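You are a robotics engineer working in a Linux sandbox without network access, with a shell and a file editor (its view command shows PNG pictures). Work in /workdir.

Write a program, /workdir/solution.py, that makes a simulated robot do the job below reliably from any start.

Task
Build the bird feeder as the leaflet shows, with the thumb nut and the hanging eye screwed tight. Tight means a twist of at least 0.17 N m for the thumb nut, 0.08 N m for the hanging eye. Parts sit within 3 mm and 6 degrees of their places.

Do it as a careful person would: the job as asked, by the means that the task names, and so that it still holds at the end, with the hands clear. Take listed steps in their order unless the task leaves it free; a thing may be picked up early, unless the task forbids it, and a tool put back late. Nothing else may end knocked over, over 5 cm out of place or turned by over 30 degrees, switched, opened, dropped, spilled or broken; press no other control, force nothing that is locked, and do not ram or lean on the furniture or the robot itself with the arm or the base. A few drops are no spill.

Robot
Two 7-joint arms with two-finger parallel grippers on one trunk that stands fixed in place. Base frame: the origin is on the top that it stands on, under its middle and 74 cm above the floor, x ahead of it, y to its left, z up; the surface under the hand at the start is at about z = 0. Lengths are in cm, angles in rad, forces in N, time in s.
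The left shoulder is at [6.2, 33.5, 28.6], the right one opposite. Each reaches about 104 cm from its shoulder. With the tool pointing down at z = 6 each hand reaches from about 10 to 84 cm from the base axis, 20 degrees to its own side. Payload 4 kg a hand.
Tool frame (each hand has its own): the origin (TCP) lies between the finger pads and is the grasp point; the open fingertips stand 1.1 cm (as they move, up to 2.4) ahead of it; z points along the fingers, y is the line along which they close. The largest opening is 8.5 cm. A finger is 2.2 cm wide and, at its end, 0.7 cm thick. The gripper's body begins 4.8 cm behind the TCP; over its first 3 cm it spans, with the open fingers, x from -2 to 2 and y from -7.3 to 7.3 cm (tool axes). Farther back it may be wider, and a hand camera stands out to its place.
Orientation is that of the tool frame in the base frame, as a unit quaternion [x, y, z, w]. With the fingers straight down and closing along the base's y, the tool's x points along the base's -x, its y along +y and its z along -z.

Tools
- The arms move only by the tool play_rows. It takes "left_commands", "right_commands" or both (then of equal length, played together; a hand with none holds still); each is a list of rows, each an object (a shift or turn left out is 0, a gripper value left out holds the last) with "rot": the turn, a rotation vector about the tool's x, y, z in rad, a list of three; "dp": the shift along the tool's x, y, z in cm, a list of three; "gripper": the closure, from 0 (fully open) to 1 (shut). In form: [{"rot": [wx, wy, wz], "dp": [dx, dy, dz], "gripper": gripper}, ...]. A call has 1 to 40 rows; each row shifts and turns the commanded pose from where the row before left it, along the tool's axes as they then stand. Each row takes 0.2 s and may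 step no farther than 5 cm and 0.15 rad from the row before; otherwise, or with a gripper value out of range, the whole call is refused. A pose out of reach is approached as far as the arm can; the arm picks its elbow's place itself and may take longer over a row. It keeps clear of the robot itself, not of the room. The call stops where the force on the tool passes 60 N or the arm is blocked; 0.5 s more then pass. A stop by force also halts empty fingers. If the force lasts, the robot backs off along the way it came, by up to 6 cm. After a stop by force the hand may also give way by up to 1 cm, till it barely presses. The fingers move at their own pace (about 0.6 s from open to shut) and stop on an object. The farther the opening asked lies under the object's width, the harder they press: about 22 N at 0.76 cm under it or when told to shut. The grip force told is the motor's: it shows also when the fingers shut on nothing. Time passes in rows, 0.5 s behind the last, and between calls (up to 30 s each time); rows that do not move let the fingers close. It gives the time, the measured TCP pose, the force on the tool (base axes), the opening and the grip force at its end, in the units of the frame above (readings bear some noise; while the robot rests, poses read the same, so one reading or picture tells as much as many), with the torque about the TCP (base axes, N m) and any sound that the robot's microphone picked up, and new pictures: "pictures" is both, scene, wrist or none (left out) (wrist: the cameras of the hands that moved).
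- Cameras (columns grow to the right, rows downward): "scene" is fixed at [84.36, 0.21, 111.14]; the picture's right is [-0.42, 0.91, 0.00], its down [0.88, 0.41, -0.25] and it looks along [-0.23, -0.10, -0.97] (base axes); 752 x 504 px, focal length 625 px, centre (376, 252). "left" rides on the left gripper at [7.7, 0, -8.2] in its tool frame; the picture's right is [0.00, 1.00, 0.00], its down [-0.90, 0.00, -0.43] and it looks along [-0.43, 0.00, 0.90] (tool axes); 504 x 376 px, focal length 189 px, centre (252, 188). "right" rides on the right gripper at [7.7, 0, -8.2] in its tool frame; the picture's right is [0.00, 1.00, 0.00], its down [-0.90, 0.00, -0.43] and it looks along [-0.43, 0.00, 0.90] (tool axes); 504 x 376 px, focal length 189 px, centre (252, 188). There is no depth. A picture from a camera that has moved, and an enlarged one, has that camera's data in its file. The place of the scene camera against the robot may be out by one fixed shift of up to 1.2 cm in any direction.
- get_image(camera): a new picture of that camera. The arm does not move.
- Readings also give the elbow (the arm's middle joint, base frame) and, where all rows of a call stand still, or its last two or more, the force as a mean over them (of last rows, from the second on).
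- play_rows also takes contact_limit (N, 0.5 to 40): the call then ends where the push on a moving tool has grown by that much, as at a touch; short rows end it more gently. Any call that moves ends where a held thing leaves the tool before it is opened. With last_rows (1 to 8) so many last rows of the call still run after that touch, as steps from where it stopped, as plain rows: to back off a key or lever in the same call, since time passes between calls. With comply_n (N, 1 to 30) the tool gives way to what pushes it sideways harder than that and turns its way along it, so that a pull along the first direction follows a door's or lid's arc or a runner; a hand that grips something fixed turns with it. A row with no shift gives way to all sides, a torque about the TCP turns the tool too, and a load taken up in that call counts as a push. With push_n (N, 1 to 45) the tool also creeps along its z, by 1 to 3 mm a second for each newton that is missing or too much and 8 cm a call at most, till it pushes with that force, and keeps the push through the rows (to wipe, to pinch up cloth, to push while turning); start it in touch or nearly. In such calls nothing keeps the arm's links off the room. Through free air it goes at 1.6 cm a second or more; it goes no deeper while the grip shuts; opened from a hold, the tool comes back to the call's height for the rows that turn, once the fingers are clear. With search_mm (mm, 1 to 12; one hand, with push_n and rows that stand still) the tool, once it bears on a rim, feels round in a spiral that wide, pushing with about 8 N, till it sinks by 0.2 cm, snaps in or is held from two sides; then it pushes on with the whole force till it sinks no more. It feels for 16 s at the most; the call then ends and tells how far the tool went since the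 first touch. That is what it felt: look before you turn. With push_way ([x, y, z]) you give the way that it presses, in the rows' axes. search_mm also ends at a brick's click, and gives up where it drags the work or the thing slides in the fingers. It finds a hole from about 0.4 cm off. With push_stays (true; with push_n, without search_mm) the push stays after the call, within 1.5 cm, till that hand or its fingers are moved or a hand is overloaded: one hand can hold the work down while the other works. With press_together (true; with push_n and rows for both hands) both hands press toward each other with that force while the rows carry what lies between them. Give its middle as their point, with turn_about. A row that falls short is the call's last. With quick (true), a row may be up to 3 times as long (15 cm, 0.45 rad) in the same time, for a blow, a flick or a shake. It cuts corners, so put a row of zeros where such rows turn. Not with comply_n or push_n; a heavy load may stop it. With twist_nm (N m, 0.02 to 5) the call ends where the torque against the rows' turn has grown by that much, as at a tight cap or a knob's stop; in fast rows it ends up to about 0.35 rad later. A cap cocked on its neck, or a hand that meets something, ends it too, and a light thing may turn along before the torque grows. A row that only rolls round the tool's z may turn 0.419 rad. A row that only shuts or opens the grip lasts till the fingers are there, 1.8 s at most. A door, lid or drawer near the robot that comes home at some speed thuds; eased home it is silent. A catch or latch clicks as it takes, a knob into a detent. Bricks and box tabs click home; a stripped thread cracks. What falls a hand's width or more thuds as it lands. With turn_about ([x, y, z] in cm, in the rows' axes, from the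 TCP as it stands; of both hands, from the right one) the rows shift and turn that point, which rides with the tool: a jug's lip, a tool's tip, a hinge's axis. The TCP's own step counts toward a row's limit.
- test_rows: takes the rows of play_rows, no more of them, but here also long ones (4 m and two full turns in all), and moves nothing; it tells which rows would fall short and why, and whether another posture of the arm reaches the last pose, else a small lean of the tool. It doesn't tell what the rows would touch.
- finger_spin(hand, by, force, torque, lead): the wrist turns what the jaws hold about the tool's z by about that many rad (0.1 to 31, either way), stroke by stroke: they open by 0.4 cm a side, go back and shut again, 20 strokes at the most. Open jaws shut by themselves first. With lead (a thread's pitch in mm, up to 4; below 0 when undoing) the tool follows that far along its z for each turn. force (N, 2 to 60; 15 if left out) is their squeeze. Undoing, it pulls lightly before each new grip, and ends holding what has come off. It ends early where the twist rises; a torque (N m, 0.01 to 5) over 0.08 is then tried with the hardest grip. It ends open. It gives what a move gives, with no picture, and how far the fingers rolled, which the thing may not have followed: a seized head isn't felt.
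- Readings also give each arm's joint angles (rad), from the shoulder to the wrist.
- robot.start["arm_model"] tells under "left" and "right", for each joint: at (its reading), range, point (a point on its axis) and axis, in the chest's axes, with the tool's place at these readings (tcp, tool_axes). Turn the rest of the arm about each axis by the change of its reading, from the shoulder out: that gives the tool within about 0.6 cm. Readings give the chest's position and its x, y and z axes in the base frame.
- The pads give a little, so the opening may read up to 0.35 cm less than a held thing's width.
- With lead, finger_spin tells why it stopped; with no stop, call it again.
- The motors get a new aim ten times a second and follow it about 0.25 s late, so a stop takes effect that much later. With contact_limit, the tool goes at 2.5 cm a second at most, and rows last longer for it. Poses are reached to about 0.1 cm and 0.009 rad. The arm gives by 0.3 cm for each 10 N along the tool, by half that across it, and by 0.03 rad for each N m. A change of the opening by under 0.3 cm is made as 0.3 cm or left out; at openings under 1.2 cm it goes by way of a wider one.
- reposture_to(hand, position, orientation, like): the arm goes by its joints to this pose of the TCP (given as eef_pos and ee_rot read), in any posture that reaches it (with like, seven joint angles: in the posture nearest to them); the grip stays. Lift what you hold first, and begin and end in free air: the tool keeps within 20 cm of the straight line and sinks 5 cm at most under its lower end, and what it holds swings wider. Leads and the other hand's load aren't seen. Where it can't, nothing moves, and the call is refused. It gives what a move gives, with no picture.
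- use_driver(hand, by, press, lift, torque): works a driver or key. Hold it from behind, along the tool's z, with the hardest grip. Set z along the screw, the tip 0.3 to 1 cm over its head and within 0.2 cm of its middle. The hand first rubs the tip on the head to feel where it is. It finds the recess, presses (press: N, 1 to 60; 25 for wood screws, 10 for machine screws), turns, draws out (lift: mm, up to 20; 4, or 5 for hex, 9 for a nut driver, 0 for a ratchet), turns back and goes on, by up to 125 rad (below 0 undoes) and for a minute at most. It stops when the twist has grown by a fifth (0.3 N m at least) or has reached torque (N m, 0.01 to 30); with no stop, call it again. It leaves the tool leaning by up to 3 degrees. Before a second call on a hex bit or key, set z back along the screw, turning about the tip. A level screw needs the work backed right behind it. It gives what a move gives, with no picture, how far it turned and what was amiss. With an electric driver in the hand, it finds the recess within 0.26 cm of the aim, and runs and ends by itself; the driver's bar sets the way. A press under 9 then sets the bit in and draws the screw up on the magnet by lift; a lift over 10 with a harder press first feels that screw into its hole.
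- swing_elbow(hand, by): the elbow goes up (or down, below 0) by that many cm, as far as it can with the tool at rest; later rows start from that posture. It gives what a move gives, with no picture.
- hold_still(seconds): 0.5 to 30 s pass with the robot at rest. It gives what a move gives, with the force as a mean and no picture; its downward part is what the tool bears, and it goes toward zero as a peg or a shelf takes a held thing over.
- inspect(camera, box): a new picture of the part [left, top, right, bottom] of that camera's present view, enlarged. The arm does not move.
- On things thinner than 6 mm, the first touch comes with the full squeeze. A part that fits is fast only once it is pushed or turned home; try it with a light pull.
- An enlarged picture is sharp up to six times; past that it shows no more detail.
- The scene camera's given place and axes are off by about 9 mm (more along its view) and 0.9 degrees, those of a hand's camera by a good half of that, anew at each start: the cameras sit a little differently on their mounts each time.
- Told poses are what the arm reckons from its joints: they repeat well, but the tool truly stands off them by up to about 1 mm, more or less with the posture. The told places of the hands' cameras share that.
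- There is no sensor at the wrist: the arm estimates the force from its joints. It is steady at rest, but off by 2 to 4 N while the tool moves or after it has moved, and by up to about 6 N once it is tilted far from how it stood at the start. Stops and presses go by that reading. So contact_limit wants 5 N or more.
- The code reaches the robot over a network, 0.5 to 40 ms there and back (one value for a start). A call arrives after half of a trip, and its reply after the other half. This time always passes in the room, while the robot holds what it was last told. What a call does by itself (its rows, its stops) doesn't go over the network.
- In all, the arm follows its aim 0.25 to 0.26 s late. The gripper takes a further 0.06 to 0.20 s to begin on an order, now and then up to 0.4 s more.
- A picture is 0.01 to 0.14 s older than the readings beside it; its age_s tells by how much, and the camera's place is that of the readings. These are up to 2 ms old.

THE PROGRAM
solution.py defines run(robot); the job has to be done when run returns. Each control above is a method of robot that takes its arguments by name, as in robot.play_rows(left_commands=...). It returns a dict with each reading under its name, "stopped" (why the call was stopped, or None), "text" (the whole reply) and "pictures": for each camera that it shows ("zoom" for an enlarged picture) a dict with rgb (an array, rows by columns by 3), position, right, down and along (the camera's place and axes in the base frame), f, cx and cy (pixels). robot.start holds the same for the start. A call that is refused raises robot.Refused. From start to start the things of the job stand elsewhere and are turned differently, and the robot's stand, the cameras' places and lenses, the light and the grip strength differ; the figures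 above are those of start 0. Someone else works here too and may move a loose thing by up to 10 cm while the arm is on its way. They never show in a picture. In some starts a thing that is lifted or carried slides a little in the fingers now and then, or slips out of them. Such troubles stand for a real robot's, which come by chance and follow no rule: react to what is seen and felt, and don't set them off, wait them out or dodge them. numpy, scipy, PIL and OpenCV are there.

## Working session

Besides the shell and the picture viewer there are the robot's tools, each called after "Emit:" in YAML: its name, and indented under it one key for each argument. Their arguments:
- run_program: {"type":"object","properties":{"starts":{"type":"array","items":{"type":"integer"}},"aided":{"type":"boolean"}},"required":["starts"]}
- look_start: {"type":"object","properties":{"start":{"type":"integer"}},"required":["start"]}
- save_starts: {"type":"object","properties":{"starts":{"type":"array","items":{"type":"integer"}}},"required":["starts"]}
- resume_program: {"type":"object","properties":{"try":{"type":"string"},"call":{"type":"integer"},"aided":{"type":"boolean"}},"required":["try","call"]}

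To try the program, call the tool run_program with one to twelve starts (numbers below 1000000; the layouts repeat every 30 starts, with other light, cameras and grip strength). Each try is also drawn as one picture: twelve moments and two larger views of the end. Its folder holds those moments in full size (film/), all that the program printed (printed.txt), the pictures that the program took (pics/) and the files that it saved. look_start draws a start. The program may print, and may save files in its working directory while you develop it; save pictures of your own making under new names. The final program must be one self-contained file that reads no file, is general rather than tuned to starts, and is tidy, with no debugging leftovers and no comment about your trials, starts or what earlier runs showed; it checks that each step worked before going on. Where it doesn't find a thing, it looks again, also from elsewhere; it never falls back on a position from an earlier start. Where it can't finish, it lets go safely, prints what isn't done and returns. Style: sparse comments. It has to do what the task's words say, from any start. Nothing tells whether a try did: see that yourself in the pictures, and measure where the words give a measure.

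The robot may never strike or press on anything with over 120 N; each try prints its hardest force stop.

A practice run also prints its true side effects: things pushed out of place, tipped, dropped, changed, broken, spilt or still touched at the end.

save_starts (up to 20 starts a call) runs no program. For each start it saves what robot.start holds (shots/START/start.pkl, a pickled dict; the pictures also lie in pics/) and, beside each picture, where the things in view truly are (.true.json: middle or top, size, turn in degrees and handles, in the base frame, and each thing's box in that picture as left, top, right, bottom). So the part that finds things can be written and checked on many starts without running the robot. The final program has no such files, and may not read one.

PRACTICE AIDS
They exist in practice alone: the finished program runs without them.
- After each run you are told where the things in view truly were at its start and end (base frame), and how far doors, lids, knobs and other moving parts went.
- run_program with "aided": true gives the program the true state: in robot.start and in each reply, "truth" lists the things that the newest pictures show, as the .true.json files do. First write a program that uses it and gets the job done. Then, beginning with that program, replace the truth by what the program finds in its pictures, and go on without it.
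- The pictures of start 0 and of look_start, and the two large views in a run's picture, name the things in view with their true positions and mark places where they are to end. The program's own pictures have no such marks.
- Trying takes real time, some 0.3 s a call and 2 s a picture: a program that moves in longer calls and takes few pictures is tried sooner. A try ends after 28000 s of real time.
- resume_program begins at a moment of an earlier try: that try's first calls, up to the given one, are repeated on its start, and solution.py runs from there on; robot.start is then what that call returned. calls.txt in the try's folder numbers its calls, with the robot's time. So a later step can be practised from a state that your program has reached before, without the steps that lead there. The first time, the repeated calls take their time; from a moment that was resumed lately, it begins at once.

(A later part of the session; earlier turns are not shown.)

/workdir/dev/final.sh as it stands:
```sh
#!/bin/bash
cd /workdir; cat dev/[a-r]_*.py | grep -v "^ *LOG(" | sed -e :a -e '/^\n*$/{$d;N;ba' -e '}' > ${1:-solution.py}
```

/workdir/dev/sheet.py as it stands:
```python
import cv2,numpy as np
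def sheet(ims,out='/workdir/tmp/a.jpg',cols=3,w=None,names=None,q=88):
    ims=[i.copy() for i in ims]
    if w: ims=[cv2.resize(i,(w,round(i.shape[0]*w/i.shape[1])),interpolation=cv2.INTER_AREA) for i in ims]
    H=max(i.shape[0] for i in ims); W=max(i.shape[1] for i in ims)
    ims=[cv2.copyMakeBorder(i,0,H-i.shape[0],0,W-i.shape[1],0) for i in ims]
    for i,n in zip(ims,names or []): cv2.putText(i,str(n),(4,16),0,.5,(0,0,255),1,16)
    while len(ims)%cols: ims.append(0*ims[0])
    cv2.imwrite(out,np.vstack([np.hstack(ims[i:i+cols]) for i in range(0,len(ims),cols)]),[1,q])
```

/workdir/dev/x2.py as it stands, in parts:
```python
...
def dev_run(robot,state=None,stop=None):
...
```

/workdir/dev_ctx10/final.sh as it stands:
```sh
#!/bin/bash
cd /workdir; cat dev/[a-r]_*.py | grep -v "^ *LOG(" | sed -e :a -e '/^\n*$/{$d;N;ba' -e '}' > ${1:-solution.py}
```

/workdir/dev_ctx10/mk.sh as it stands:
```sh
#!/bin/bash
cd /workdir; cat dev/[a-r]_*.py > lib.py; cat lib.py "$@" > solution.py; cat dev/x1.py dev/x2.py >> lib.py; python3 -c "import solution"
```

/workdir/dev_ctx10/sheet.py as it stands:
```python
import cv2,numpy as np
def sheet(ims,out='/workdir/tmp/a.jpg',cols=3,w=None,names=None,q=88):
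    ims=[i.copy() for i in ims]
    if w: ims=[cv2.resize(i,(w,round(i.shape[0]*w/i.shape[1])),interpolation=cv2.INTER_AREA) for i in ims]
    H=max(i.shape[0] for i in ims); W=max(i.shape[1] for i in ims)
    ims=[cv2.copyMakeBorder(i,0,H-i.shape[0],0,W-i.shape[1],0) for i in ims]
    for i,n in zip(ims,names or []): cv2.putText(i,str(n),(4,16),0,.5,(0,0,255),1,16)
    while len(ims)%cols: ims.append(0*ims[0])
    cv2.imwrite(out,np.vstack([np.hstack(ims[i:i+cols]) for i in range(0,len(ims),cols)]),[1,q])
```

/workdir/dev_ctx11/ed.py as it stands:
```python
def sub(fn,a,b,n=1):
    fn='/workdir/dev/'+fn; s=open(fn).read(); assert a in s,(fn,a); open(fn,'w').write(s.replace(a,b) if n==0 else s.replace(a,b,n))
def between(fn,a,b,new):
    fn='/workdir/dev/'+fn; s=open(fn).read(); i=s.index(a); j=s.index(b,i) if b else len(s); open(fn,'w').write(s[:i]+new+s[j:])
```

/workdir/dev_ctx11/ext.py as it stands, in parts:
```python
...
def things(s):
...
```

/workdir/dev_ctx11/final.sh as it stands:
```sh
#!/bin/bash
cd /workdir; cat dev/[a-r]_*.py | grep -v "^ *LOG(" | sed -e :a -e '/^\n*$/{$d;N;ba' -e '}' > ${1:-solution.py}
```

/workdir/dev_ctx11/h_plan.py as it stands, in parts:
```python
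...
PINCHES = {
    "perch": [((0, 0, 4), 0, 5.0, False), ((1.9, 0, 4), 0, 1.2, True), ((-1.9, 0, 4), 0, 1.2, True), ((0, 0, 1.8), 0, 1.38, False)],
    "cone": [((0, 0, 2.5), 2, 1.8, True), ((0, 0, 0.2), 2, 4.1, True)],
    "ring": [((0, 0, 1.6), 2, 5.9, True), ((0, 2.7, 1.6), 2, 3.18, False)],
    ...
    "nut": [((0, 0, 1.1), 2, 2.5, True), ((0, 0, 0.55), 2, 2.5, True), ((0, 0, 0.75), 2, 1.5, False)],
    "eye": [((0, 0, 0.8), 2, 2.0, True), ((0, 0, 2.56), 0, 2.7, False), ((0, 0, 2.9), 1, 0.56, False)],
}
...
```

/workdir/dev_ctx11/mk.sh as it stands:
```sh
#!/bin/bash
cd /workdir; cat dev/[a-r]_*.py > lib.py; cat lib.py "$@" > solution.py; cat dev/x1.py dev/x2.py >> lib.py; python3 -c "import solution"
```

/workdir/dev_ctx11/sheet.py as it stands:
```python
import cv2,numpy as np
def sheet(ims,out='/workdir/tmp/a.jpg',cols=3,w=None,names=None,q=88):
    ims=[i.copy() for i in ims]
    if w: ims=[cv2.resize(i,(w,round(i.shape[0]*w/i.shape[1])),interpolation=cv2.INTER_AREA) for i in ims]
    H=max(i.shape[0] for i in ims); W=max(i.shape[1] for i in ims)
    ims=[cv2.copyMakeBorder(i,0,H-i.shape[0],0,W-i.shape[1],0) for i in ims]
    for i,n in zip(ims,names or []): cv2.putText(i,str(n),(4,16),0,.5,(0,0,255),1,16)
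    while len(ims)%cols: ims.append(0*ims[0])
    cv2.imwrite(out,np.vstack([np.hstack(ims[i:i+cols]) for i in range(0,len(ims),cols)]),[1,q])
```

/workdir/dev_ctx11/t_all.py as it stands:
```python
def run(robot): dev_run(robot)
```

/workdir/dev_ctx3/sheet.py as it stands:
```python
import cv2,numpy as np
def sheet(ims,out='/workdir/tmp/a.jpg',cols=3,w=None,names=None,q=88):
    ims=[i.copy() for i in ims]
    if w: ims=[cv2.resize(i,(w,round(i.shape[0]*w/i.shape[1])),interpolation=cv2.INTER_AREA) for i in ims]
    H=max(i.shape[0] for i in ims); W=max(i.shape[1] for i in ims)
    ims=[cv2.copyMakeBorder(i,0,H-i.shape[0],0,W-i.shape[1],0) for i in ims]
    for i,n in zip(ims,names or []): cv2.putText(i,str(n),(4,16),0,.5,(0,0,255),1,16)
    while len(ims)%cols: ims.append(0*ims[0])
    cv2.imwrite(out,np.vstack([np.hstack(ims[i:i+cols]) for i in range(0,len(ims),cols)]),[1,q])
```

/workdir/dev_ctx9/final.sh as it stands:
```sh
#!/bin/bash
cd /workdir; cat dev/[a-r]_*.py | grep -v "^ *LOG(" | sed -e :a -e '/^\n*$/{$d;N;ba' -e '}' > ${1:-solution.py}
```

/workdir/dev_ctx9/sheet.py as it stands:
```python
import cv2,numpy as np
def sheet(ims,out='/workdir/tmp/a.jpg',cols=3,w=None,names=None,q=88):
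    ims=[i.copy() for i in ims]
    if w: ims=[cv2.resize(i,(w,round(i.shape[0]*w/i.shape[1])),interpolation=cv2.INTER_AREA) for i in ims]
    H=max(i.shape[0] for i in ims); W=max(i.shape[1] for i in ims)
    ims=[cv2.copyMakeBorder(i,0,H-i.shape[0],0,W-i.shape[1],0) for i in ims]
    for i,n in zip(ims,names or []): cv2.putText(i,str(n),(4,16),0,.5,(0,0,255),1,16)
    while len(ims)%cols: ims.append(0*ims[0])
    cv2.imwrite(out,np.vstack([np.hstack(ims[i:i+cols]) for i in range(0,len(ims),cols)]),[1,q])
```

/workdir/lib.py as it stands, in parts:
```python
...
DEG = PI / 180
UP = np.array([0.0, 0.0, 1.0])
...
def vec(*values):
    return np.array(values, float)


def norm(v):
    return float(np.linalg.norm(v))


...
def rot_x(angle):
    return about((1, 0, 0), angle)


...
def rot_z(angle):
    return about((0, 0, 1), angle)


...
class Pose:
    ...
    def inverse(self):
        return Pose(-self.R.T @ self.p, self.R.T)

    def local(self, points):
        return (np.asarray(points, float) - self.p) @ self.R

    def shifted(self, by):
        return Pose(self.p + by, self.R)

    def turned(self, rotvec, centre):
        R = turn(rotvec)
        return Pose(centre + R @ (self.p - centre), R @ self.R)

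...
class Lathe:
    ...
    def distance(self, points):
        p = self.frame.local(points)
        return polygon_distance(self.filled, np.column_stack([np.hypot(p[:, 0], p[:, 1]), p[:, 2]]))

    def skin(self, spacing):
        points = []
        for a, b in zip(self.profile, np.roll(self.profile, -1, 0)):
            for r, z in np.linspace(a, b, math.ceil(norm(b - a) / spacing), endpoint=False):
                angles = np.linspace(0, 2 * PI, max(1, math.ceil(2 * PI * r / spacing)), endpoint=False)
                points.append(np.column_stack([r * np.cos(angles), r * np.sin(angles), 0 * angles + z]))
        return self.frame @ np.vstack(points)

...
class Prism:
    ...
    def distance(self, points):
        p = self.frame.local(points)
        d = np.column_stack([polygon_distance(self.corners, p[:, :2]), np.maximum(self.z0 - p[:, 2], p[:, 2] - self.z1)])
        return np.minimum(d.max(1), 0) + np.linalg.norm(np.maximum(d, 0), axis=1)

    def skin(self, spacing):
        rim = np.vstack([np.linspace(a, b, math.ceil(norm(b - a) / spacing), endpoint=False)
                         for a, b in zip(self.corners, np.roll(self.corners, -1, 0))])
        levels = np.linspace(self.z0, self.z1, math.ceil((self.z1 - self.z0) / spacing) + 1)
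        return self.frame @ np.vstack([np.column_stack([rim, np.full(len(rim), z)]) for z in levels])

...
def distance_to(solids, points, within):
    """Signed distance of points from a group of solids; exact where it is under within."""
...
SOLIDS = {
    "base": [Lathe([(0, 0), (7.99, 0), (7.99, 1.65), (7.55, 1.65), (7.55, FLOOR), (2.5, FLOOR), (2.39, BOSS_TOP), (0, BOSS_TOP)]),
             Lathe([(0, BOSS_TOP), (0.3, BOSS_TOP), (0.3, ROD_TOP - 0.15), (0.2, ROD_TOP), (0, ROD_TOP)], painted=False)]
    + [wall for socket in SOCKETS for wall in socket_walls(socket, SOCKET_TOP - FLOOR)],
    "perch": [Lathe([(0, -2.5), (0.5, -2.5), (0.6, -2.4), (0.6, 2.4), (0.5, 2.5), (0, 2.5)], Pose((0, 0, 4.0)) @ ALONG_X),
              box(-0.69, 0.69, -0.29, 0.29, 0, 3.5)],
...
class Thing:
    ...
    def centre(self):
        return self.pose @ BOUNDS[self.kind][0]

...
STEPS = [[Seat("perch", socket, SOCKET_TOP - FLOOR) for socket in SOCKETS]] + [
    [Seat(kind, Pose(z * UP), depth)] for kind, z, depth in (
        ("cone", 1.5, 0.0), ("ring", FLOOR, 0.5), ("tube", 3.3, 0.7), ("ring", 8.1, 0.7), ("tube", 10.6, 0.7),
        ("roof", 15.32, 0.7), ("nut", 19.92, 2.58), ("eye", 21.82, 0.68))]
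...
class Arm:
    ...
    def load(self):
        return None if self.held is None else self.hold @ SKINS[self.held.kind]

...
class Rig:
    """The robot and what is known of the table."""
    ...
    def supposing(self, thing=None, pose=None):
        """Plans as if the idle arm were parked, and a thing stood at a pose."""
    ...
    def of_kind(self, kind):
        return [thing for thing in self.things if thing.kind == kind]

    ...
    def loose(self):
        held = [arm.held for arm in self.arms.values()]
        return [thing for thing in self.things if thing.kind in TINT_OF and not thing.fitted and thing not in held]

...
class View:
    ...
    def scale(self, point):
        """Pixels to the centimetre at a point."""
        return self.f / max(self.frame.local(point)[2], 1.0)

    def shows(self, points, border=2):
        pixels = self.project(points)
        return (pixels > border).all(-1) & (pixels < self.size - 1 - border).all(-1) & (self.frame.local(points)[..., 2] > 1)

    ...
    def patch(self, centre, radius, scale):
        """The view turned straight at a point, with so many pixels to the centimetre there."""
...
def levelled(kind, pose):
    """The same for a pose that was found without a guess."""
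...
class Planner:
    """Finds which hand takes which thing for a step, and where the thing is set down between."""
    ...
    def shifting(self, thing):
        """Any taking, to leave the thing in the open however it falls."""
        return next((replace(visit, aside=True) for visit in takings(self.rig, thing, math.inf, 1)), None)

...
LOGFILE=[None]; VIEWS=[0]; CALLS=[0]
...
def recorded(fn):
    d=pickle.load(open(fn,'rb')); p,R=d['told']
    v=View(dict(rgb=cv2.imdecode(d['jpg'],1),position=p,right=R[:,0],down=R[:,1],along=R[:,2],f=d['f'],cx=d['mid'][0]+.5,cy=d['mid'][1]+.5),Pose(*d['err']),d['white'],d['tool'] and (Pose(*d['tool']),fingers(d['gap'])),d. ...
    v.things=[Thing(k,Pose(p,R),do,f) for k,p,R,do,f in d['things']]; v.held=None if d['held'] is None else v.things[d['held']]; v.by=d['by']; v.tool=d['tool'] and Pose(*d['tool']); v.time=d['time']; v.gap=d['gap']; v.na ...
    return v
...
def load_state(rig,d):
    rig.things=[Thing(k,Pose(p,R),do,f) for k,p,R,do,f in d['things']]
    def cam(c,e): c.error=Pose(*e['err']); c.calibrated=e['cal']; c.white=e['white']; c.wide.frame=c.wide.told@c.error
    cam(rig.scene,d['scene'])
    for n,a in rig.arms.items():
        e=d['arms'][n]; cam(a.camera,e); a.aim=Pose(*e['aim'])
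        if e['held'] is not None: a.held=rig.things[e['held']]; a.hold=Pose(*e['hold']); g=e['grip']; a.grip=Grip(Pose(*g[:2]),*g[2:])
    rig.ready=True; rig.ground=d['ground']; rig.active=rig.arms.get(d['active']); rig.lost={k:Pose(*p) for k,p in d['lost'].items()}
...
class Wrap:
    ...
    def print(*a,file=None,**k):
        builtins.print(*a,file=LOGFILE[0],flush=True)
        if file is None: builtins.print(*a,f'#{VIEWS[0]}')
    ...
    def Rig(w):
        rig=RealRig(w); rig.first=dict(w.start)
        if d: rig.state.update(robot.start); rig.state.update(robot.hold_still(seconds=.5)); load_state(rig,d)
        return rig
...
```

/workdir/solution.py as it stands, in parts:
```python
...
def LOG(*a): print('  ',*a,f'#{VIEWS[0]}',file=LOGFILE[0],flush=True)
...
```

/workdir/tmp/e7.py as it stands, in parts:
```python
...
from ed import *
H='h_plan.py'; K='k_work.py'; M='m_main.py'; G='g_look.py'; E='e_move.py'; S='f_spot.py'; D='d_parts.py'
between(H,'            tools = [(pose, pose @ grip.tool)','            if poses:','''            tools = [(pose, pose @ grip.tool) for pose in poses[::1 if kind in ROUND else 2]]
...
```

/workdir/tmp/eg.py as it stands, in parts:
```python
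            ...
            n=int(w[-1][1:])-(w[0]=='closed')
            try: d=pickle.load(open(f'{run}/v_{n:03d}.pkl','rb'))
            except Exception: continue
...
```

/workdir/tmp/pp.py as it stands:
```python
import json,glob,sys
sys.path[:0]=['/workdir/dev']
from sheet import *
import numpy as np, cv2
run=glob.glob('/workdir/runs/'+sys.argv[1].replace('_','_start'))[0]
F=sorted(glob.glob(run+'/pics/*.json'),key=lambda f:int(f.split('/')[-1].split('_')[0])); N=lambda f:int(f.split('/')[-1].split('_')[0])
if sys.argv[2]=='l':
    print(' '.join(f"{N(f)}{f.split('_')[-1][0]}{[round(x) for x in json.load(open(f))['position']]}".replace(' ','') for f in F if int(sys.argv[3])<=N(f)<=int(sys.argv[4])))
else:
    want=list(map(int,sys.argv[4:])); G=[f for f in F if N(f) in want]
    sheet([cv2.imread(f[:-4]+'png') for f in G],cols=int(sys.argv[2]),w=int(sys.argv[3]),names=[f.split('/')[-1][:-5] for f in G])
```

```bash
cd /workdir && grep -h "twist\|Not done" runs/055_start537/log.txt | sed 's/^ *twist//; s/  */ /g' | tail -6 | tr '\n' '|'; echo; awk '/#62$/{p=1} p' runs/055_start549/log.txt | cut -c1-170 | grep -v "review\|spots\|lower\|base 0" | head -14;  echo ...; awk '/#112$/{p=1} p' runs/055_start549/log.txt | cut -c1-170 | head -24; ls runs/055_start549/*.pkl | xargs -n1 basename | tr '\n' ' '; python3 tmp/pp.py 055_549 l 255 300
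```

```text
 0.4 593 [ 0.05 -0.05 0.02] 5.3 {9.7: 5.0, 2.4: 0.0} #187| 0.4 594 [ 0.02 0.02 -0. ] -1.0 {9.7: -1.0, 2.4: 0.0} #188| stopped: the twist at the wrist rose to the torque asked for #214| spin time: 778.5 | fingers rolled: 0.035 | strokes: 2 | stopped: the twist at the wrist rose to the torque asked for #214| stopped: the twist at the wrist rose to the torque asked for #214| spin time: 790.4 | fingers rolled: 0.035 | strokes: 2 | stopped: the twist at the wrist rose to the torque asked for #214|
   hold 0.83 [-0.04 -0.   -0.01] [-0.  -0.3  0. ] 4.95 #62
   -- call 117 t 164.6 #62
   stopped: stopped in row 5 (left hand): the held thing left the tool; the commanded pose is now the measured one #62
Setback: the perch slipped out of the fingers.
    #62
   -- call 119 t 166.6 #62
   confirm scene perch 0.33 0.46 [57.4 -0.2  0. ] 0 True #64
   confirm scene perch 0.33 0.47 [57.6 -0.1  1.2] 0 True #64
   confirm scene perch 0.33 0.48 [57.8 -0.   2.2] 0 False #64
   confirm scene perch 0.33 0.16 [57.5 -0.1  0. ] 0 True #64
   confirm scene perch 0.3 0.45 [57.4 -0.2  0. ] 0 True #64
   confirm scene perch 0.3 0.46 [57.6 -0.1  1.2] 0 True #64
   confirm scene perch 0.3 0.48 [57.8 -0.   2.2] 0 False #64
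   confirm scene perch 0.31 0.02 [49.3 -3.1  0. ] 0 True #65
...
   hold 0.99 [-0.01 -0.    0.  ] [ 0.  -0.1 -0. ] 5.02 #112
   -- call 228 t 274.8 #112
   LAY [51. 15.  0.] 0 #112
   hold 0.92 [0.02 0.04 0.  ] [-0.1  0.2 -0.3] 5.02 #115
   -- call 239 t 286.1 #116
   TAKE perch right [51. 15.  4.] False 1.0 286.1 #117
   loose perch 0.97 412 [-0.02 -0.05 -0.08] #120
   loose perch 0.98 413 [ 0.    0.01 -0.07] #121
   closed 4.95 0.98 [ 0.02 -0.12  0.05] #122
   hold 0.99 [-0.04 -0.   -0.  ] [-0.  -0.2  0. ] 4.95 #123
   -- call 255 t 308.4 #123
   hop 0.03 0.03 314.3 #123
   hop 0.03 0.07 319.9 #123
   hop 0.0 0.04 325.3 #123
   base 0.9 [ 0.109 -0.057 -0.006] #125
   hold 0.81 [-0.01 -0.   -0.  ] [-0.  -0.1  0. ] 4.95 #126
   base 0.87 [-0.009  0.01   0.021] #127
   lower [ 0.01  0.04 -0.05] [-0.4  1.4  4.2] #127
   hold 0.73 [ 0.02 -0.    0.02] [ 0. -0. -0.] 4.95 #128
   after 0.94 [-0.05  0.05 -0.07] 0.3 t 336.7 #129
   -- call 274 t 336.7 #129
Setback: no way to take the perch is free.
    #130
   -- call 275 t 336.7 #130
state_077.pkl state_091.pkl state_093.pkl state_117.pkl state_119.pkl state_139.pkl state_153.pkl state_167.pkl state_189.pkl state_203.pkl state_214.pkl state_228.pkl state_239.pkl state_255.pkl state_274.pkl state_275.pkl state_301.pkl state_302.pkl state_330.pkl v_001.pkl v_002.pkl v_003.pkl v_004.pkl v_005.pkl v_006.pkl v_007.pkl v_008.pkl v_009.pkl v_010.pkl v_011.pkl v_012.pkl v_013.pkl v_014.pkl v_015.pkl v_016.pkl v_017.pkl v_018.pkl v_019.pkl v_020.pkl v_021.pkl v_022.pkl v_023.pkl v_024.pkl v_025.pkl v_026.pkl v_027.pkl v_028.pkl v_029.pkl v_030.pkl v_031.pkl v_032.pkl v_033.pkl v_034.pkl v_035.pkl v_036.pkl v_037.pkl v_038.pkl v_039.pkl v_040.pkl v_041.pkl v_042.pkl v_043.pkl v_044.pkl v_045.pkl v_046.pkl v_047.pkl v_048.pkl v_049.pkl v_050.pkl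 v_051.pkl v_052.pkl v_053.pkl v_054.pkl v_055.pkl v_056.pkl v_057.pkl v_058.pkl v_059.pkl v_060.pkl v_061.pkl v_062.pkl v_063.pkl v_064.pkl v_065.pkl v_066.pkl v_067.pkl v_068.pkl v_069.pkl v_070.pkl v_071.pkl v_072.pkl v_073.pkl v_074.pkl v_075.pkl v_076.pkl v_077.pkl v_078.pkl v_079.pkl v_080.pkl v_081.pkl v_082.pkl v_083.pkl v_084.pkl v_085.pkl v_086.pkl v_087.pkl v_088.pkl v_089.pkl v_090.pkl v_091.pkl v_092.pkl v_093.pkl v_094.pkl v_095.pkl v_096.pkl v_097.pkl v_098.pkl v_099.pkl v_100.pkl v_101.pkl v_102.pkl v_103.pkl v_104.pkl v_105.pkl v_106.pkl v_107.pkl v_108.pkl v_109.pkl v_110.pkl v_111.pkl v_112.pkl v_113.pkl v_114.pkl v_115.pkl v_116.pkl v_117.pkl v_118.pkl v_119.pkl v_120.pkl v_121.pkl v_122.pkl v_123.pkl v_124.pkl v_125.pkl v_126.pkl v_127.pkl v_128.pkl v_129.pkl v_130.pkl v_131.pkl v_132.pkl v_133.pkl v_134.pkl v_135.pkl v_136.pkl v_137.pkl v_138.pkl v_139.pkl v_140.pkl v_141.pkl v_142.pkl v_143.pkl v_144.pkl v_145.pkl v_146.pkl v_147.pkl v_148.pkl v_149.pkl v_150.pkl v_151.pkl v_152.pkl v_153.pkl v_154.pkl v_155.pkl v_156.pkl v_157.pkl v_158.pkl v_159.pkl v_160.pkl v_161.pkl v_162.pkl v_163.pkl v_164.pkl v_165.pkl v_166.pkl v_167.pkl v_168.pkl v_169.pkl v_170.pkl v_171.pkl v_172.pkl v_173.pkl v_174.pkl v_175.pkl v_176.pkl v_177.pkl v_178.pkl v_179.pkl v_180.pkl 255l[47,3,10] 256s[76,7,103] 257z[47,3,10] 263l[47,3,10] 264s[76,7,103] 270r[47,5,17] 271s[76,7,103] 272z[47,5,17] 275z[48,5,9] 277z[48,5,9] 279z[48,5,16] 288z[15,6,17] 289z[15,6,17] 291z[15,6,14] 292z[15,6,14] 295z[16,7,10] 299z[13,6,16] 300s[76,7,103]
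```

```bash
cd /workdir && sed -n '/^def makeshift_grips/,/^def symmetries/p;/^def rest_of/,/^class Visit/p;/^def ease/,/^def good_visits/p;/^def takings/,/^class Moved/p' tmp/final_050.py
```

```text
def makeshift_grips(kind, up):
    """Grips, as deep as the ground allows, for a thing that has that side up; those with the jaws level cost least."""
    found, up = [], unit(up)
    floor = (SKINS[kind] @ up).min()
    for rank, (point, axis, width, circular) in enumerate(PINCHES[kind]):
        axis, shut, skin = np.eye(3)[axis], hand_skin(width), hand_skin(width + 0.15)
        side = unit(np.cross(up, axis) + vec(0, 1e-6, 0))
        if circular:
            lines = [about(axis, roll) @ side for roll in ((0, 0.45, -0.45) if abs(axis @ up) < 0.95 else (0,))]
        else:
            lines = [np.cross(side, up) if abs(axis @ up) < 0.15 else axis]
        for line, yaw, lean, (across, depth) in itertools.product(lines, (0, PI), LEANS, BITES):
            ahead = unit(np.cross(line, up))
            R = np.column_stack([ahead, line, np.cross(ahead, line)]) @ tool_axes(yaw, lean * DEG)
            tool = Pose(point - R @ vec(across * np.sign(lean), 0, fingertip(width) - depth), R)
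            rise = max(0.0, floor + 0.1 - (tool @ shut @ up).min())
            for more in (0, 0.2, 0.4) if abs(line @ up) < SLANT else ():
                raised = tool.shifted((rise + more) * unit(np.cross(ahead, line)))
                x, _, z = raised.local(point)
                on_pads = abs(x) < 0.85 and fingertip(width) - z > 0.25
                if on_pads and distance_to(SOLIDS[kind], raised @ skin, 0.1).min() > 0.02:
                    cost = 0.3 * rank + abs(lean) / 80 + max(0, 0.9 + z - fingertip(width)) + 8 * abs(line @ up)
                    found.append(Grip(raised, width, cost, False))
                    break
    return found


def symmetries(kind):
def rest_of(thing):
    """Which of its rests a thing is in; the upright one is 0, and any other pose comes last."""
    rests, rolled = RESTS[thing.kind], thing.kind not in ROUND and abs(thing.pose.R[2, 0]) > 0.15
    return next((k for k, tilt in enumerate(rests) if abs(tilt * DEG - thing.pose.tilt) < 0.2 and not rolled), len(rests))


@functools.cache
def layings(kind, grip):
    """The best rest in which a thing can be left from a grip, and its poses as it is let go."""
    skin = hand_skin(grip.width)
    for rank, tilt in enumerate(RESTS[kind]):
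        for tip in (0,) + TIPS.get(kind, ()) * (rank == 0):
            poses = [resting(kind, tilt + tip, 0) @ Pose(R=rot_z(k * PI / 2)) for k in range(4 if tilt + tip else 1)]
            poses += [resting(kind, 180 - tip, 0) @ Pose(R=rot_z(k * PI)) for k in (0, 1) if kind in ("ring", "tube") and not rank]
            tools = [(pose, pose @ grip.tool) for pose in poses[::1 if kind in ROUND else 2]]
            drops = [(pose, 0.07 - (tool @ skin)[:, 2].min()) for pose, tool in tools
                     if tool.R[2, 2] < (-0.45 if kind in TIPS else -0.3) and abs(tool.R[2, 1]) < 0.1]
            poses = [pose.shifted(max(drop, 0) * UP) for pose, drop in drops if drop < (0.4 if rank else 0)]
            if poses:
                return rank, poses
    poses = [Pose(R=tool_axes(0, lean * DEG)) @ grip.tool.inverse() for lean in (0, 20, -20, 40, -40)]
    points = np.vstack([SKINS[kind], grip.tool @ skin])
    poses = [pose.shifted(-vec(*(pose @ BOUNDS[kind][0])[:2], (pose @ points)[:, 2].min())) for pose in poses]
    return len(RESTS[kind]), [min(poses, key=lambda pose: (pose @ BOUNDS[kind][0])[2])]


def settled(kind, pose):
    """How a thing lies once it has been let go."""
    if kind in ("ring", "tube") and pose.tilt > 2.5:
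        return Pose((pose @ (2 * BOUNDS[kind][0])) * vec(1, 1, 0))
    return Pose(pose.p * vec(1, 1, 0)) if kind in TIPS and 0.05 < pose.tilt < 0.7 else pose


@dataclass
class Visit:
def ease(arm, tool):
    """A rough cost of a pose for an arm; infinite where it is plainly out of reach."""
    line = tool.p - arm.chain.wrist * tool.R[:, 2] - arm.chain.shoulder
    span = norm(line)
    if tool.R[2, 2] > -0.3 or abs(tool.R[2, 1]) > SLANT or not 26 < span < arm.chain.upper + arm.chain.fore - 0.8:
        return math.inf
    return ((span - 52) / 20) ** 2 + 0.1 * abs(wrap(tool.yaw - arm.pose.yaw)) + 2 * max(0, unit(line) @ tool.R[:, 2] - 0.2)


def good_visits(visits, enough):
def takings(rig, thing, below, enough):
    """Visits to take a thing in makeshift grips that can leave it in a rest under below; the better rests first."""
    visits = []
    for grip in makeshift_grips(thing.kind, tuple(thing.pose.R[2].round(2) + 0.0)):
        rank = layings(thing.kind, grip)[0]
        for arm in rig.workers() if rank < below else ():
            visits += [replace(v, cost=v.cost + 10 * rank + (arm is not rig.active)) for v in ways_to_take(arm, thing, grip)]
    tried = []
    for visit in sorted(visits, key=lambda visit: visit.cost):
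        if len(tried) < enough and all(other.arm is not visit.arm or other.tool.apart(visit.tool) > 4 for other in tried):
            if best_visit([visit], 1):
                tried.append(visit)
                yield visit


class Planner:
    """Finds which hand takes which thing for a step, and where the thing is set down between."""

    def __init__(self, rig, seats):
        self.rig, self.seats, self.kind = rig, seats, seats[0].kind
        self.endings = {}

    def ending(self, arm, grip, thing):
        """The cost of seating the thing from a grip, or None."""
        if (arm, grip) not in self.endings:
            visit = visit_to_seat(arm, thing, grip.tool.inverse(), grip.width, self.seats, 2)
            self.endings[arm, grip] = visit.cost + arm.vain_grips.count(grip) if visit else None
        return self.endings[arm, grip]

    def finishers(self, thing):
        return [arm for arm in self.rig.workers() if any(self.ending(arm, grip, thing) is not None for grip in GRIPS[self.kind])]

    def direct(self, thing, enough=3):
        """Takings from which the thing goes straight to its seat."""
        found = []
        for arm in self.rig.workers() if thing.pose.tilt < 0.3 else ():
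            fitting = (grip for grip in GRIPS[self.kind] if self.ending(arm, grip, thing) is not None)
            visits = filter(None, (visit_to_take(arm, thing, grip, enough) for grip in fitting))
            for visit in itertools.islice(visits, enough):
                visit.cost += self.endings[arm, visit.grip]
                found.append(visit)
        return found

    def relay(self, arm, thing, hold, grip, effort=10):
        """A visit that sets a thing down where it is a step nearer to its seat."""
        finishers = self.finishers(thing)
        for spot in good_spots(self.rig, thing, arm, finishers, effort) if finishers else ():
            for visit in good_visits(visits_to_lay(arm, thing, hold, grip, spot), 1 + effort // 2):
                with self.rig.supposing(thing, settled(self.kind, visit.place)):
                    if self.direct(thing, 1) or self.onward(thing, rest_of(thing), 2):
                        return visit
        return None

    def onward(self, thing, below, effort=10):
        """A taking from which the thing can be set down in a rest under below, a step nearer to its seat."""
        visits = takings(self.rig, thing, min(below, len(RESTS[self.kind])), effort)
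        return next((v for v in visits if self.relay(v.arm, thing, v.grip.tool.inverse(), v.grip, effort)), None)

    def shifting(self, thing):
        """Any taking, to leave the thing in the open however it falls."""
        return next((replace(visit, aside=True) for visit in takings(self.rig, thing, math.inf, 1)), None)

    def clearing(self, point, possible):
        """A taking of a part near a point without which something is possible."""
        others = [other for other in self.rig.loose() if other.kind not in FIXTURES and 0 < norm(other.centre - point) < 24]
        others.sort(key=lambda other: norm(other.centre - point))
        for group in [[other] for other in others] + [others]:
            with contextlib.ExitStack() as stack:
                for other in group:
                    stack.enter_context(self.rig.supposing(other, Pose(-100 * UP)))
                helps = possible()
            visit = helps and next(filter(None, map(self.shifting, group)), None)
            if visit:
                return visit
        return None

    def clearing_seat(self, thing):
        point = self.rig.base.pose @ self.seats[0].pose.p
        return None if self.finishers(thing) else self.clearing(point, lambda: Planner(self.rig, self.seats).finishers(thing))

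    def clearing_round(self, thing):
        return self.clearing(thing.centre, lambda: self.shifting(thing))

    def choose(self, things):
        """The best visit to take one of the things, or else what is in their way.
        One that has fallen into the feeder comes first, then the most awkward."""
        things = [thing for thing in things if norm((thing.centre - self.rig.base.pose.p)[:2]) < 8] or things
        active = self.rig.active
        for caution in (1.0, 0.4):
            with self.rig.supposing():
                self.rig.caution, self.endings = caution, {}
                visits = [min(found, key=lambda v: v.cost + (v.arm is not active)) for found in map(self.direct, things) if found]
                if visits:
                    return max(visits, key=lambda visit: visit.cost - 2 * (visit.arm is not active))
                ways = [lambda thing: self.onward(thing, rest_of(thing) + 1)]
                if caution < 1:
                    ways += [self.clearing_seat, self.shifting, self.clearing_round]
                visit = next(filter(None, (way(thing) for way in ways for thing in things)), None)
                if visit:
                    return visit
        for arm in self.rig.workers():
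            arm.barred.clear()
        for thing in things:
            self.rig.refute(thing)
        raise Stuck(f"no way to take the {self.kind} is free")


# ---------------------------------------------------------------- keeping track

class Moved(Failed):
```

```bash
cd /workdir && grep -h "^ *twist" runs/055_start537/log.txt | tail -6 | tr '\n' '|'; echo; grep "confirm.*perch 0.[5-9]" runs/055_start549/log.txt | tail -8 | cut -c1-100; cat > tmp/st.py <<'E'
import sys,pickle; sys.path[:0]=['/workdir','/workdir/dev']
from lib import *
from sheet import sheet
run='/workdir/runs/055_start549'
for n in ('274','301','330'):
    d=pickle.load(open(f'{run}/state_{n}.pkl','rb'))
    H=[Pose(p,R) for k,p,R,do,f in d['things'] if k=='holder']
    for k,p,R,do,f in d['things']:
        if k=='perch' and not f: print(n,'in holder frame',(H[0].inverse()@Pose(p,R)).p.round(2),(H[0].R.T@R).T.round(2).tolist(),round(do,2),Thing(k,Pose(p,R)).centre.round(2),[round(t[3],2) for t in d['things'] if t[0]=='holder'])
E
python3 tmp/st.py; sed -n 11,21p dev/x1.py; sed -n 8,20p dev/x2.py
```

```text
   twist on purpose 5 #184|   twist 0.41 593 [ 0.09 -0.02  0.  ] -3.9 {9.7: 1.0, 2.4: 0.0} #185|   twist 0.39 595 [ 0.04 -0.06  0.02] 0.4 {9.7: 5.0, 2.4: 0.0} #186|   twist back #186|   twist 0.4 593 [ 0.05 -0.05  0.02] 5.3 {9.7: 5.0, 2.4: 0.0} #187|   twist 0.4 594 [ 0.02  0.02 -0.  ] -1.0 {9.7: -1.0, 2.4: 0.0} #188|
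   confirm scene perch 0.86 0.93 [ 50.1 -17.6   0. ] 0 True #24
   confirm scene perch 0.86 0.87 [ 50.4 -17.3   1.2] 0 False #24
   confirm scene perch 0.86 0.71 [ 50.6 -17.1   2.2] 0 False #24
   confirm scene perch 0.87 0.86 [45.9 11.7  0. ] 0 True #25
   confirm scene perch 0.85 0.91 [41.9 -6.1  0. ] 0 True #26
   confirm scene perch 0.85 0.79 [42.3 -6.   1.2] 0 False #26
   confirm scene perch 0.85 0.64 [42.7 -5.8  2.2] 0 False #26
   confirm scene perch 0.77 0.92 [40.1 -3.4  0.3] 86 True #56
274 in holder frame [-5.35  5.92  0.29] [[0.3, 0.95, 0.0], [-0.07, 0.02, 1.0], [0.95, -0.3, 0.07]] 0.32 [ 47.95 -10.8    0.57] [0.06]
301 in holder frame [-5.34  5.73  0.92] [[0.34, 0.94, -0.0], [-0.19, 0.07, 0.98], [0.92, -0.33, 0.2]] 0.0 [ 48.26 -10.65   1.72] [0.06]
def overlay(view,things,others=(),gamma=.7,col=(0,0,255)):
    im=(255*(view.rgb[:,:,::-1]/255.)**gamma).astype(np.uint8).copy()
    for t in things:
        P,W,O=seen_edges(view,t,[o for o in others if o is not t],500)
        for u,o in zip(view.project(t.pose@P),O):
            x,y=np.rint(u).astype(int); im[y,x]=col if o else (255,0,255)
    return im
def fingers(gap):
    p,r=hand_solids(gap); return p+r[:7]
def load_view(fn,which='zoom',err=None):
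    d=pickle.load(open(fn,'rb')); return View(d[which],err,table_colour(View(d['full'])),(Pose(*d['pose']),fingers(d['gap'])))
def record_views(cls):
    old=cls.view
    def view(s,*a,**k):
        v=old(s,*a,**k); rig=s.rig; VIEWS[0]+=1; st=_insp.stack(0); arm=getattr(s,'arm',None)
        pickle.dump(dict(jpg=cv2.imencode('.jpg',v.rgb,[1,97,cv2.IMWRITE_JPEG_SAMPLING_FACTOR,cv2.IMWRITE_JPEG_SAMPLING_FACTOR_444])[1],told=(v.told.p,v.told.R),f=v.f,mid=v.middle,err=(s.error.p,s.error.R),white=s.white,tool=arm and (arm.pose.p,arm.pose.R),gap=arm and arm.gap,balls=v.balls,
          things=[(t.kind,t.pose.p,t.pose.R,t.doubt,t.fitted) for t in rig.things],held=rig.things.index(arm.held) if arm and arm.held else None,by=[f.function for f in st[1:5]],time=rig.state['time'],arm=s.name,truth=rig.state.get('truth')),open(f'v_{VIEWS[0]:03d}.pkl','wb'))
        return v
    cls.view=view
def recorded(fn):
    d=pickle.load(open(fn,'rb')); p,R=d['told']
    v=View(dict(rgb=cv2.imdecode(d['jpg'],1),position=p,right=R[:,0],down=R[:,1],along=R[:,2],f=d['f'],cx=d['mid'][0]+.5,cy=d['mid'][1]+.5),Pose(*d['err']),d['white'],d['tool'] and (Pose(*d['tool']),fingers(d['gap'])),d.get('balls',()))
    v.things=[Thing(k,Pose(p,R),do,f) for k,p,R,do,f in d['things']]; v.held=None if d['held'] is None else v.things[d['held']]; v.by=d['by']; v.tool=d['tool'] and Pose(*d['tool']); v.time=d['time']; v.gap=d['gap']; v.name=d['arm']; v.truth=d.get('truth')
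    return v
```

```bash
cd /workdir && awk '/#129$/{p=1} p' runs/055_start549/log.txt | grep -v "confirm\|spots\|hop\|^ *#" | cut -c1-130 | head -40; cat > tmp/st2.py <<'E'
import sys,pickle; sys.path[:0]=['/workdir','/workdir/dev']
from lib import *
from sheet import sheet
run='/workdir/runs/055_start549'; ims=[];names=[]; c=vec(48.7,-11.5,1.3)
for n in range(131,147):
    v=recorded(f'{run}/v_{n:03d}.pkl')
    if v.shows(c[None],20)[0] and v.scale(c)>18:
        ims.append(np.ascontiguousarray(v.patch(c,6,30).rgb[...,::-1])); names.append(f'{n} {v.name}')
        T=[t for t in (v.truth or []) if t['name']=='perch' and t['centre'][2]<2]
print(T[:1],names); sheet(ims[-4:],cols=4,names=names[-4:])
E
python3 tmp/st2.py
```

```text
   after 0.94 [-0.05  0.05 -0.07] 0.3 t 336.7 #129
   -- call 274 t 336.7 #129
Setback: no way to take the perch is free.
   -- call 275 t 336.7 #130
   TAKE perch right [ 48. -11.   2.] True 0.4 364.0 #142
   loose perch 0.92 373 [ 0.04 -0.02  0.26] #145
   -- call 301 t 379.4 #145
Setback: no way to take the perch is free.
   -- call 302 t 379.4 #146
   hunch perch 0.0 0 [ 49.65 -13.33   2.5 ] 0 #162
   locate perch 0.29 509 [ 49.2 -12.4   2.6] 56 #162
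   locate perch 0.41 618 [ 48.5 -10.8   2.3] 59 #162
   locate perch 0.76 628 [ 48.3 -10.7   1.7] 80 #162
   locate perch 0.76 628 [ 48.3 -10.7   1.7] 80 #162
   locate perch 0.75 628 [ 48.3 -10.7   1.7] 80 #162
   locate perch 0.35 629 [ 48.8 -13.3   3. ] 82 #162
   locate perch 0.75 628 [ 48.3 -10.7   1.7] 80 #162
   locate perch 0.76 628 [ 48.3 -10.6   1.6] 83 #162
Setback: no way to take the perch is free.
   -- call 330 t 437.3 #162
   hunch perch 0.0 0 [ 49.63 -13.35   2.5 ] 0 #180
   locate perch 0.45 615 [ 48.5 -10.8   2.4] 59 #180
   locate perch 0.25 477 [ 49.2 -12.3   2.6] 54 #180
   locate perch 0.79 628 [ 48.3 -10.7   1.7] 80 #180
   locate perch 0.79 628 [ 48.3 -10.7   1.7] 80 #180
   locate perch 0.8 628 [ 48.3 -10.7   1.7] 80 #180
   locate perch 0.41 592 [ 48.1 -10.9   2.3] 69 #180
   locate perch 0.33 627 [ 48.8 -13.3   3.1] 84 #180
   locate perch 0.34 398 [ 48.6 -10.3   0.7] 100 #180
Setback: no way to take the perch is free.
Stopped: no way to take the perch is free. Not done: perch, cone, ring, tube, ring, tube, roof, nut, eye
[{'name': 'perch', 'centre': [49.0, -12.1, 1.5], 'size': [5.0, 1.2, 4.6], 'yaw': 25.0, 'tilt': 80, 'foot_top_z': [0.5, 2.5]}] ['132 scene', '133 scene', '135 scene', '137 scene', '138 scene', '140 scene', '142 right', '145 right']
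```

View /workdir/tmp/a.jpg

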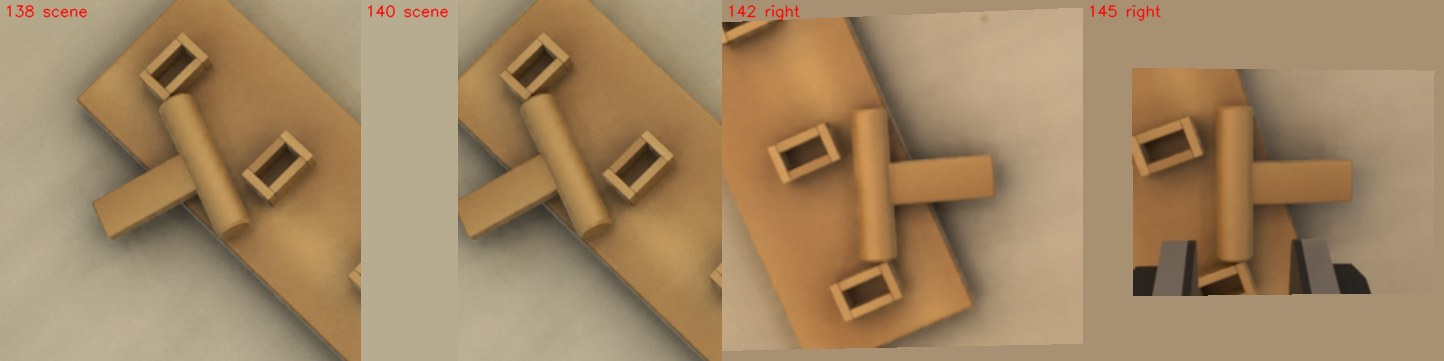

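```bash
cd /workdir && nproc && grep -l "load_state" tmp/*.py | head -5 && cat > tmp/mc.py <<'E'
import sys,pickle,time; sys.path[:0]=['/workdir','/workdir/dev']
import lib
from lib import *
from scipy.optimize import minimize
LOGFILE[0]=open('/dev/null','w')
d=pickle.load(open('/workdir/runs/055_start549/state_301.pkl','rb'))
class R: start=d['start']; Refused=KeyError
rig=Rig(R); rig.state.update(d['state']); load_state(rig,d)
H=rig.of_kind('holder')[0]; P=[t for t in rig.loose() if t.kind=='perch'][0]
COM={'perch':vec(0,0,3.3),'eye':vec(0,0,1.2),'cone':vec(0,0,.9),'nut':vec(0,0,.9),'ring':vec(0,0,1.6),'tube':vec(0,0,2.7),'roof':vec(0,0,1.6)}
def drop(kind,rng,onto,spot):
    S=np.vstack([s.skin(.45) for s in SOLIDS[kind]]); HS=np.vstack([o.pose@np.vstack([s.skin(.5) for s in SOLIDS[o.kind]]) for o in onto]); c=COM[kind]
    R0=Rotation.random(random_state=rng).as_matrix() if rng.random()<.6 else rot_z(rng.uniform(0,7))@rot_x(rng.uniform(0,.6))@rot_z(rng.uniform(0,7))
    HS=HS[np.linalg.norm((HS-spot)[:,:2],axis=1)<7]
    def pen(p):
        Q=p@S; return np.r_[np.minimum(np.min([o.distance(Q,.01) for o in onto]+[Q[:,2]],0),0),np.minimum(distance_to(SOLIDS[kind],p.local(HS),.01),0)]
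    pose=Pose(spot+12*UP-R0@c,R0)
    while pen(pose).min()>-.02: pose=pose.shifted(-.1*UP)
    for _ in range(14):
        at=lambda x:pose.turned(x[3:]/2,pose@c).shifted(x[:3])
        r=least_squares(lambda x:np.r_[25*pen(at(x)),x[2]+1.5,.9*x[:2],.6*x[3:]],np.zeros(6),max_nfev=12,diff_step=None)
        pose=at(r.x)
        if r.x[2]>-.012 and _>2: break
    return pose
if __name__=='__main__':
    seed=int(sys.argv[1]); rng=np.random.default_rng(seed); out=[]; t0=time.time()
    while time.time()-t0<150:
        kind=rng.choice(['perch']*5+['nut','eye','cone'])
        p=drop(kind,rng,[H],H.pose@vec(rng.uniform(-5,5),rng.uniform(-11,11),0)); out.append((str(kind),p.p,p.R))
    pickle.dump(out,open(f'/workdir/tmp/mc_{seed}.pkl','wb')); print(len(out))
E
cat > tmp/mc2.py <<'E'
import sys; sys.path.insert(0,'/workdir/tmp')
from mc import *
seed=sys.argv[1]; res=[]
cases=pickle.load(open(f'/workdir/tmp/mc_{seed}.pkl','rb'))[:40]+[('perch',P.pose.p,P.pose.R)]*(seed=='0')
rig.things.remove(P)
for k,(kind,p,R) in enumerate(cases):
    t=Thing(kind,levelled(kind,Pose(p,R)),.1); rig.things.append(t); t0=time.time()
    with rig.supposing():
        rig.caution=.4; v=Planner(rig,[s for ss in STEPS for s in ss if s.kind==kind]).shifting(t)
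    rig.things.remove(t)
    print(seed,k,kind,'ok' if v else 'NONE',H.pose.local(t.centre).round(1),round(t.pose.tilt/DEG),round(abs(t.pose.R[2,0]),2),f'{time.time()-t0:.1f}')
E
export OMP_NUM_THREADS=1 OPENBLAS_NUM_THREADS=1; for s in 0 1 2 3; do python3 tmp/mc.py $s & done; wait; for s in 0 1 2 3; do timeout 380 python3 tmp/mc2.py $s > tmp/o$s & done; wait; cat tmp/o[0-3] | awk '{print $3,$4}' | sort | uniq -c; grep -h NONE tmp/o[0-3]
```

```text
2
358
346
379
350
     19 cone ok
      6 eye NONE
     20 eye ok
     19 nut ok
      3 perch NONE
     94 perch ok
0 0 eye NONE [ -2.4 -10.7   1. ] 90 0.64 0.5
0 4 perch NONE [3.3 3.8 1.7] 104 0.3 3.9
0 15 eye NONE [ 0.  10.6  1.1] 82 0.99 1.6
0 40 perch NONE [-1.7  4.4  1.7] 78 0.0 2.2
1 1 perch NONE [-3.4  1.2  1.7] 90 0.27 3.0
1 6 eye NONE [4.1 0.1 1.1] 103 0.31 0.8
1 12 eye NONE [-4.4 -1.8  1. ] 87 0.46 0.4
2 34 eye NONE [-2.4 -7.   2.2] 90 0.43 0.4
3 39 eye NONE [4.2 9.4 1.2] 108 0.0 1.4
```

```bash
cd /workdir && python3 - <<'E'
import sys; sys.path.insert(0,'dev')
from ed import *
sub('h_plan.py','''((-1.9, 0, 4), 0, 1.2, True), ((0, 0, 1.8), 0, 1.38, False)],''','''((-1.9, 0, 4), 0, 1.2, True),
              ((0, 0, 1.8), 0, 1.38, False), ((0, 0, 0.6), 0, 1.38, False)],''')
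sub('h_plan.py','''((0, 0, 2.9), 1, 0.56, False)],''','''((0, 0, 2.9), 1, 0.56, False), ((0, 0, 1.96), 2, 3.92, False)],''')
E
bash dev/mk.sh dev/x1.py dev/x2.py dev/t_all.py
export OMP_NUM_THREADS=1 OPENBLAS_NUM_THREADS=1; for s in 0 1 2 3; do timeout 500 python3 tmp/mc2.py $s > tmp/o$s & done; wait; cat tmp/o[0-3] | awk '{print $3,$4}' | sort | uniq -c; grep -h NONE tmp/o[0-3]; cat dev/t_res.py
```

```text
     19 cone ok
      4 eye NONE
     22 eye ok
     19 nut ok
      2 perch NONE
     95 perch ok
0 4 perch NONE [3.3 3.8 1.7] 104 0.3 5.4
0 15 eye NONE [ 0.  10.6  1.1] 82 0.99 1.6
1 1 perch NONE [-3.4  1.2  1.7] 90 0.27 3.6
1 6 eye NONE [4.1 0.1 1.1] 103 0.31 0.8
1 12 eye NONE [-4.4 -1.8  1. ] 87 0.46 1.0
3 39 eye NONE [4.2 9.4 1.2] 108 0.0 1.4
def run(robot):
    dev_run(robot,'/workdir/runs/046_start523/state_573.pkl')
```

```bash
cd /workdir && cat > dev/t_res.py <<'E'
def run(robot):
    def stop(rig,n):
        if n>=1: raise SystemExit
    dev_run(robot,'/workdir/runs/055_start549/state_274.pkl',stop)
E
bash dev/mk.sh dev/x1.py dev/x2.py dev/t_res.py; sed -n 272,276p runs/055_start549/calls.txt
```

```text
272 335.6 s play_rows
273 336.7 s play_rows
274 336.7 s inspect
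275 336.8 s get_image
276 341.6 s get_image
```

Emit:
resume_program:
  try: "055_start549"
  call: 274
  aided: true

```text
start 549: the program ran to its end; ended at 481 s after 119 calls; force stops 0; side effects: none; picture: runs/056_start549/film.png
truly, at the start (base frame, cm): feeder base middle [32.1, 7.2, 11.3], turned 137.0 degrees; perch middle [50.0, -17.6, 2.3], turned 21.0 degrees; perch middle [62.4, 8.5, 2.3], turned -50.0 degrees; perch middle [45.8, 11.7, 2.3], turned -58.0 degrees; perch middle [41.8, -6.2, 2.3], turned -84.0 degrees; seed cone middle [16.5, 32.7, 1.4], turned 65.0 degrees; port ring middle [34.3, 28.3, 1.6], turned -101.0 degrees; seed tube middle [26.7, 39.5, 2.8], turned -38.0 degrees; port ring middle [26.0, 23.8, 1.6], turned -137.0 degrees; seed tube middle [16.7, 13.0, 2.8], turned -151.0 degrees; feeder roof middle [62.2, -26.0, 2.3], turned 28.0 degrees; thumb nut middle [8.5, 23.7, 0.8], turned -94.0 degrees; hanging eye middle [61.7, -7.1, 0.8], turned -46.0 degrees; leaflet middle [26.8, -26.3, 13.3], turned 133.0 degrees; perch holder middle [50.2, -6.4, 1.1], turned 135.0 degrees
truly, at the end (base frame, cm): feeder base middle [32.1, 7.2, 11.3], turned 137.0 degrees; perch middle [31.8, 13.4, 3.1], turned -178.0 degrees; perch middle [25.8, 7.0, 3.1], turned -87.0 degrees; perch middle [38.3, 7.4, 3.1], turned -88.0 degrees; perch middle [32.3, 1.0, 3.1], turned -178.0 degrees; port ring middle [34.3, 28.3, 1.6], turned -101.0 degrees; seed tube middle [26.7, 39.5, 2.8], turned -38.0 degrees; port ring middle [26.0, 23.8, 1.6], turned -137.0 degrees; seed tube middle [16.7, 13.0, 2.8], turned -151.0 degrees; feeder roof middle [62.2, -26.0, 2.3], turned 28.0 degrees; thumb nut middle [8.5, 23.7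, 0.8], turned -94.0 degrees; hanging eye middle [61.7, -7.1, 0.8], turned -46.0 degrees; perch holder middle [50.2, -6.4, 1.1], turned 135.0 degrees; leaflet middle [26.8, -26.3, 13.3], turned 133.0 degrees
Setback: no way to take the perch is free. #1
```

```bash
cd /workdir && grep "TAKE\|LAY\|closed\|after" runs/056_start549/log.txt | cut -c1-90; cp -r dev dev_ctx12; bash dev/final.sh && python3 -c "import solution"; grep -c "LOG\|true_twist\|truth" solution.py; wc -l solution.py; awk 'length>135' solution.py | wc -l; python3 -m pyflakes solution.py 2>&1 | head -3; grep -n "open(\|pickle\|json" solution.py; cp solution.py tmp/final_057.py
```

```text
   TAKE perch right [ 48. -11.   2.] False 0.4 364.9 #13
   closed 1.39 0.52 [-0.03 -0.06 -0.06] #18
   LAY [54. 12.  1.] 86 #19
   TAKE perch left [52. 15.  1.] False 1.0 408.2 #31
   closed 5.02 0.9 [-0.01  0.04  0.04] #36
   LAY [51. 15.  0.] 0 #37
   TAKE perch right [51. 15.  4.] False 1.0 441.5 #42
   closed 5.02 0.99 [0.02 0.02 0.08] #47
   after 0.92 [ 0.02  0.08 -0.  ] 0.2 t 480.6 #54
0
2692 solution.py
0
python3.13: No module named pyflakes
```

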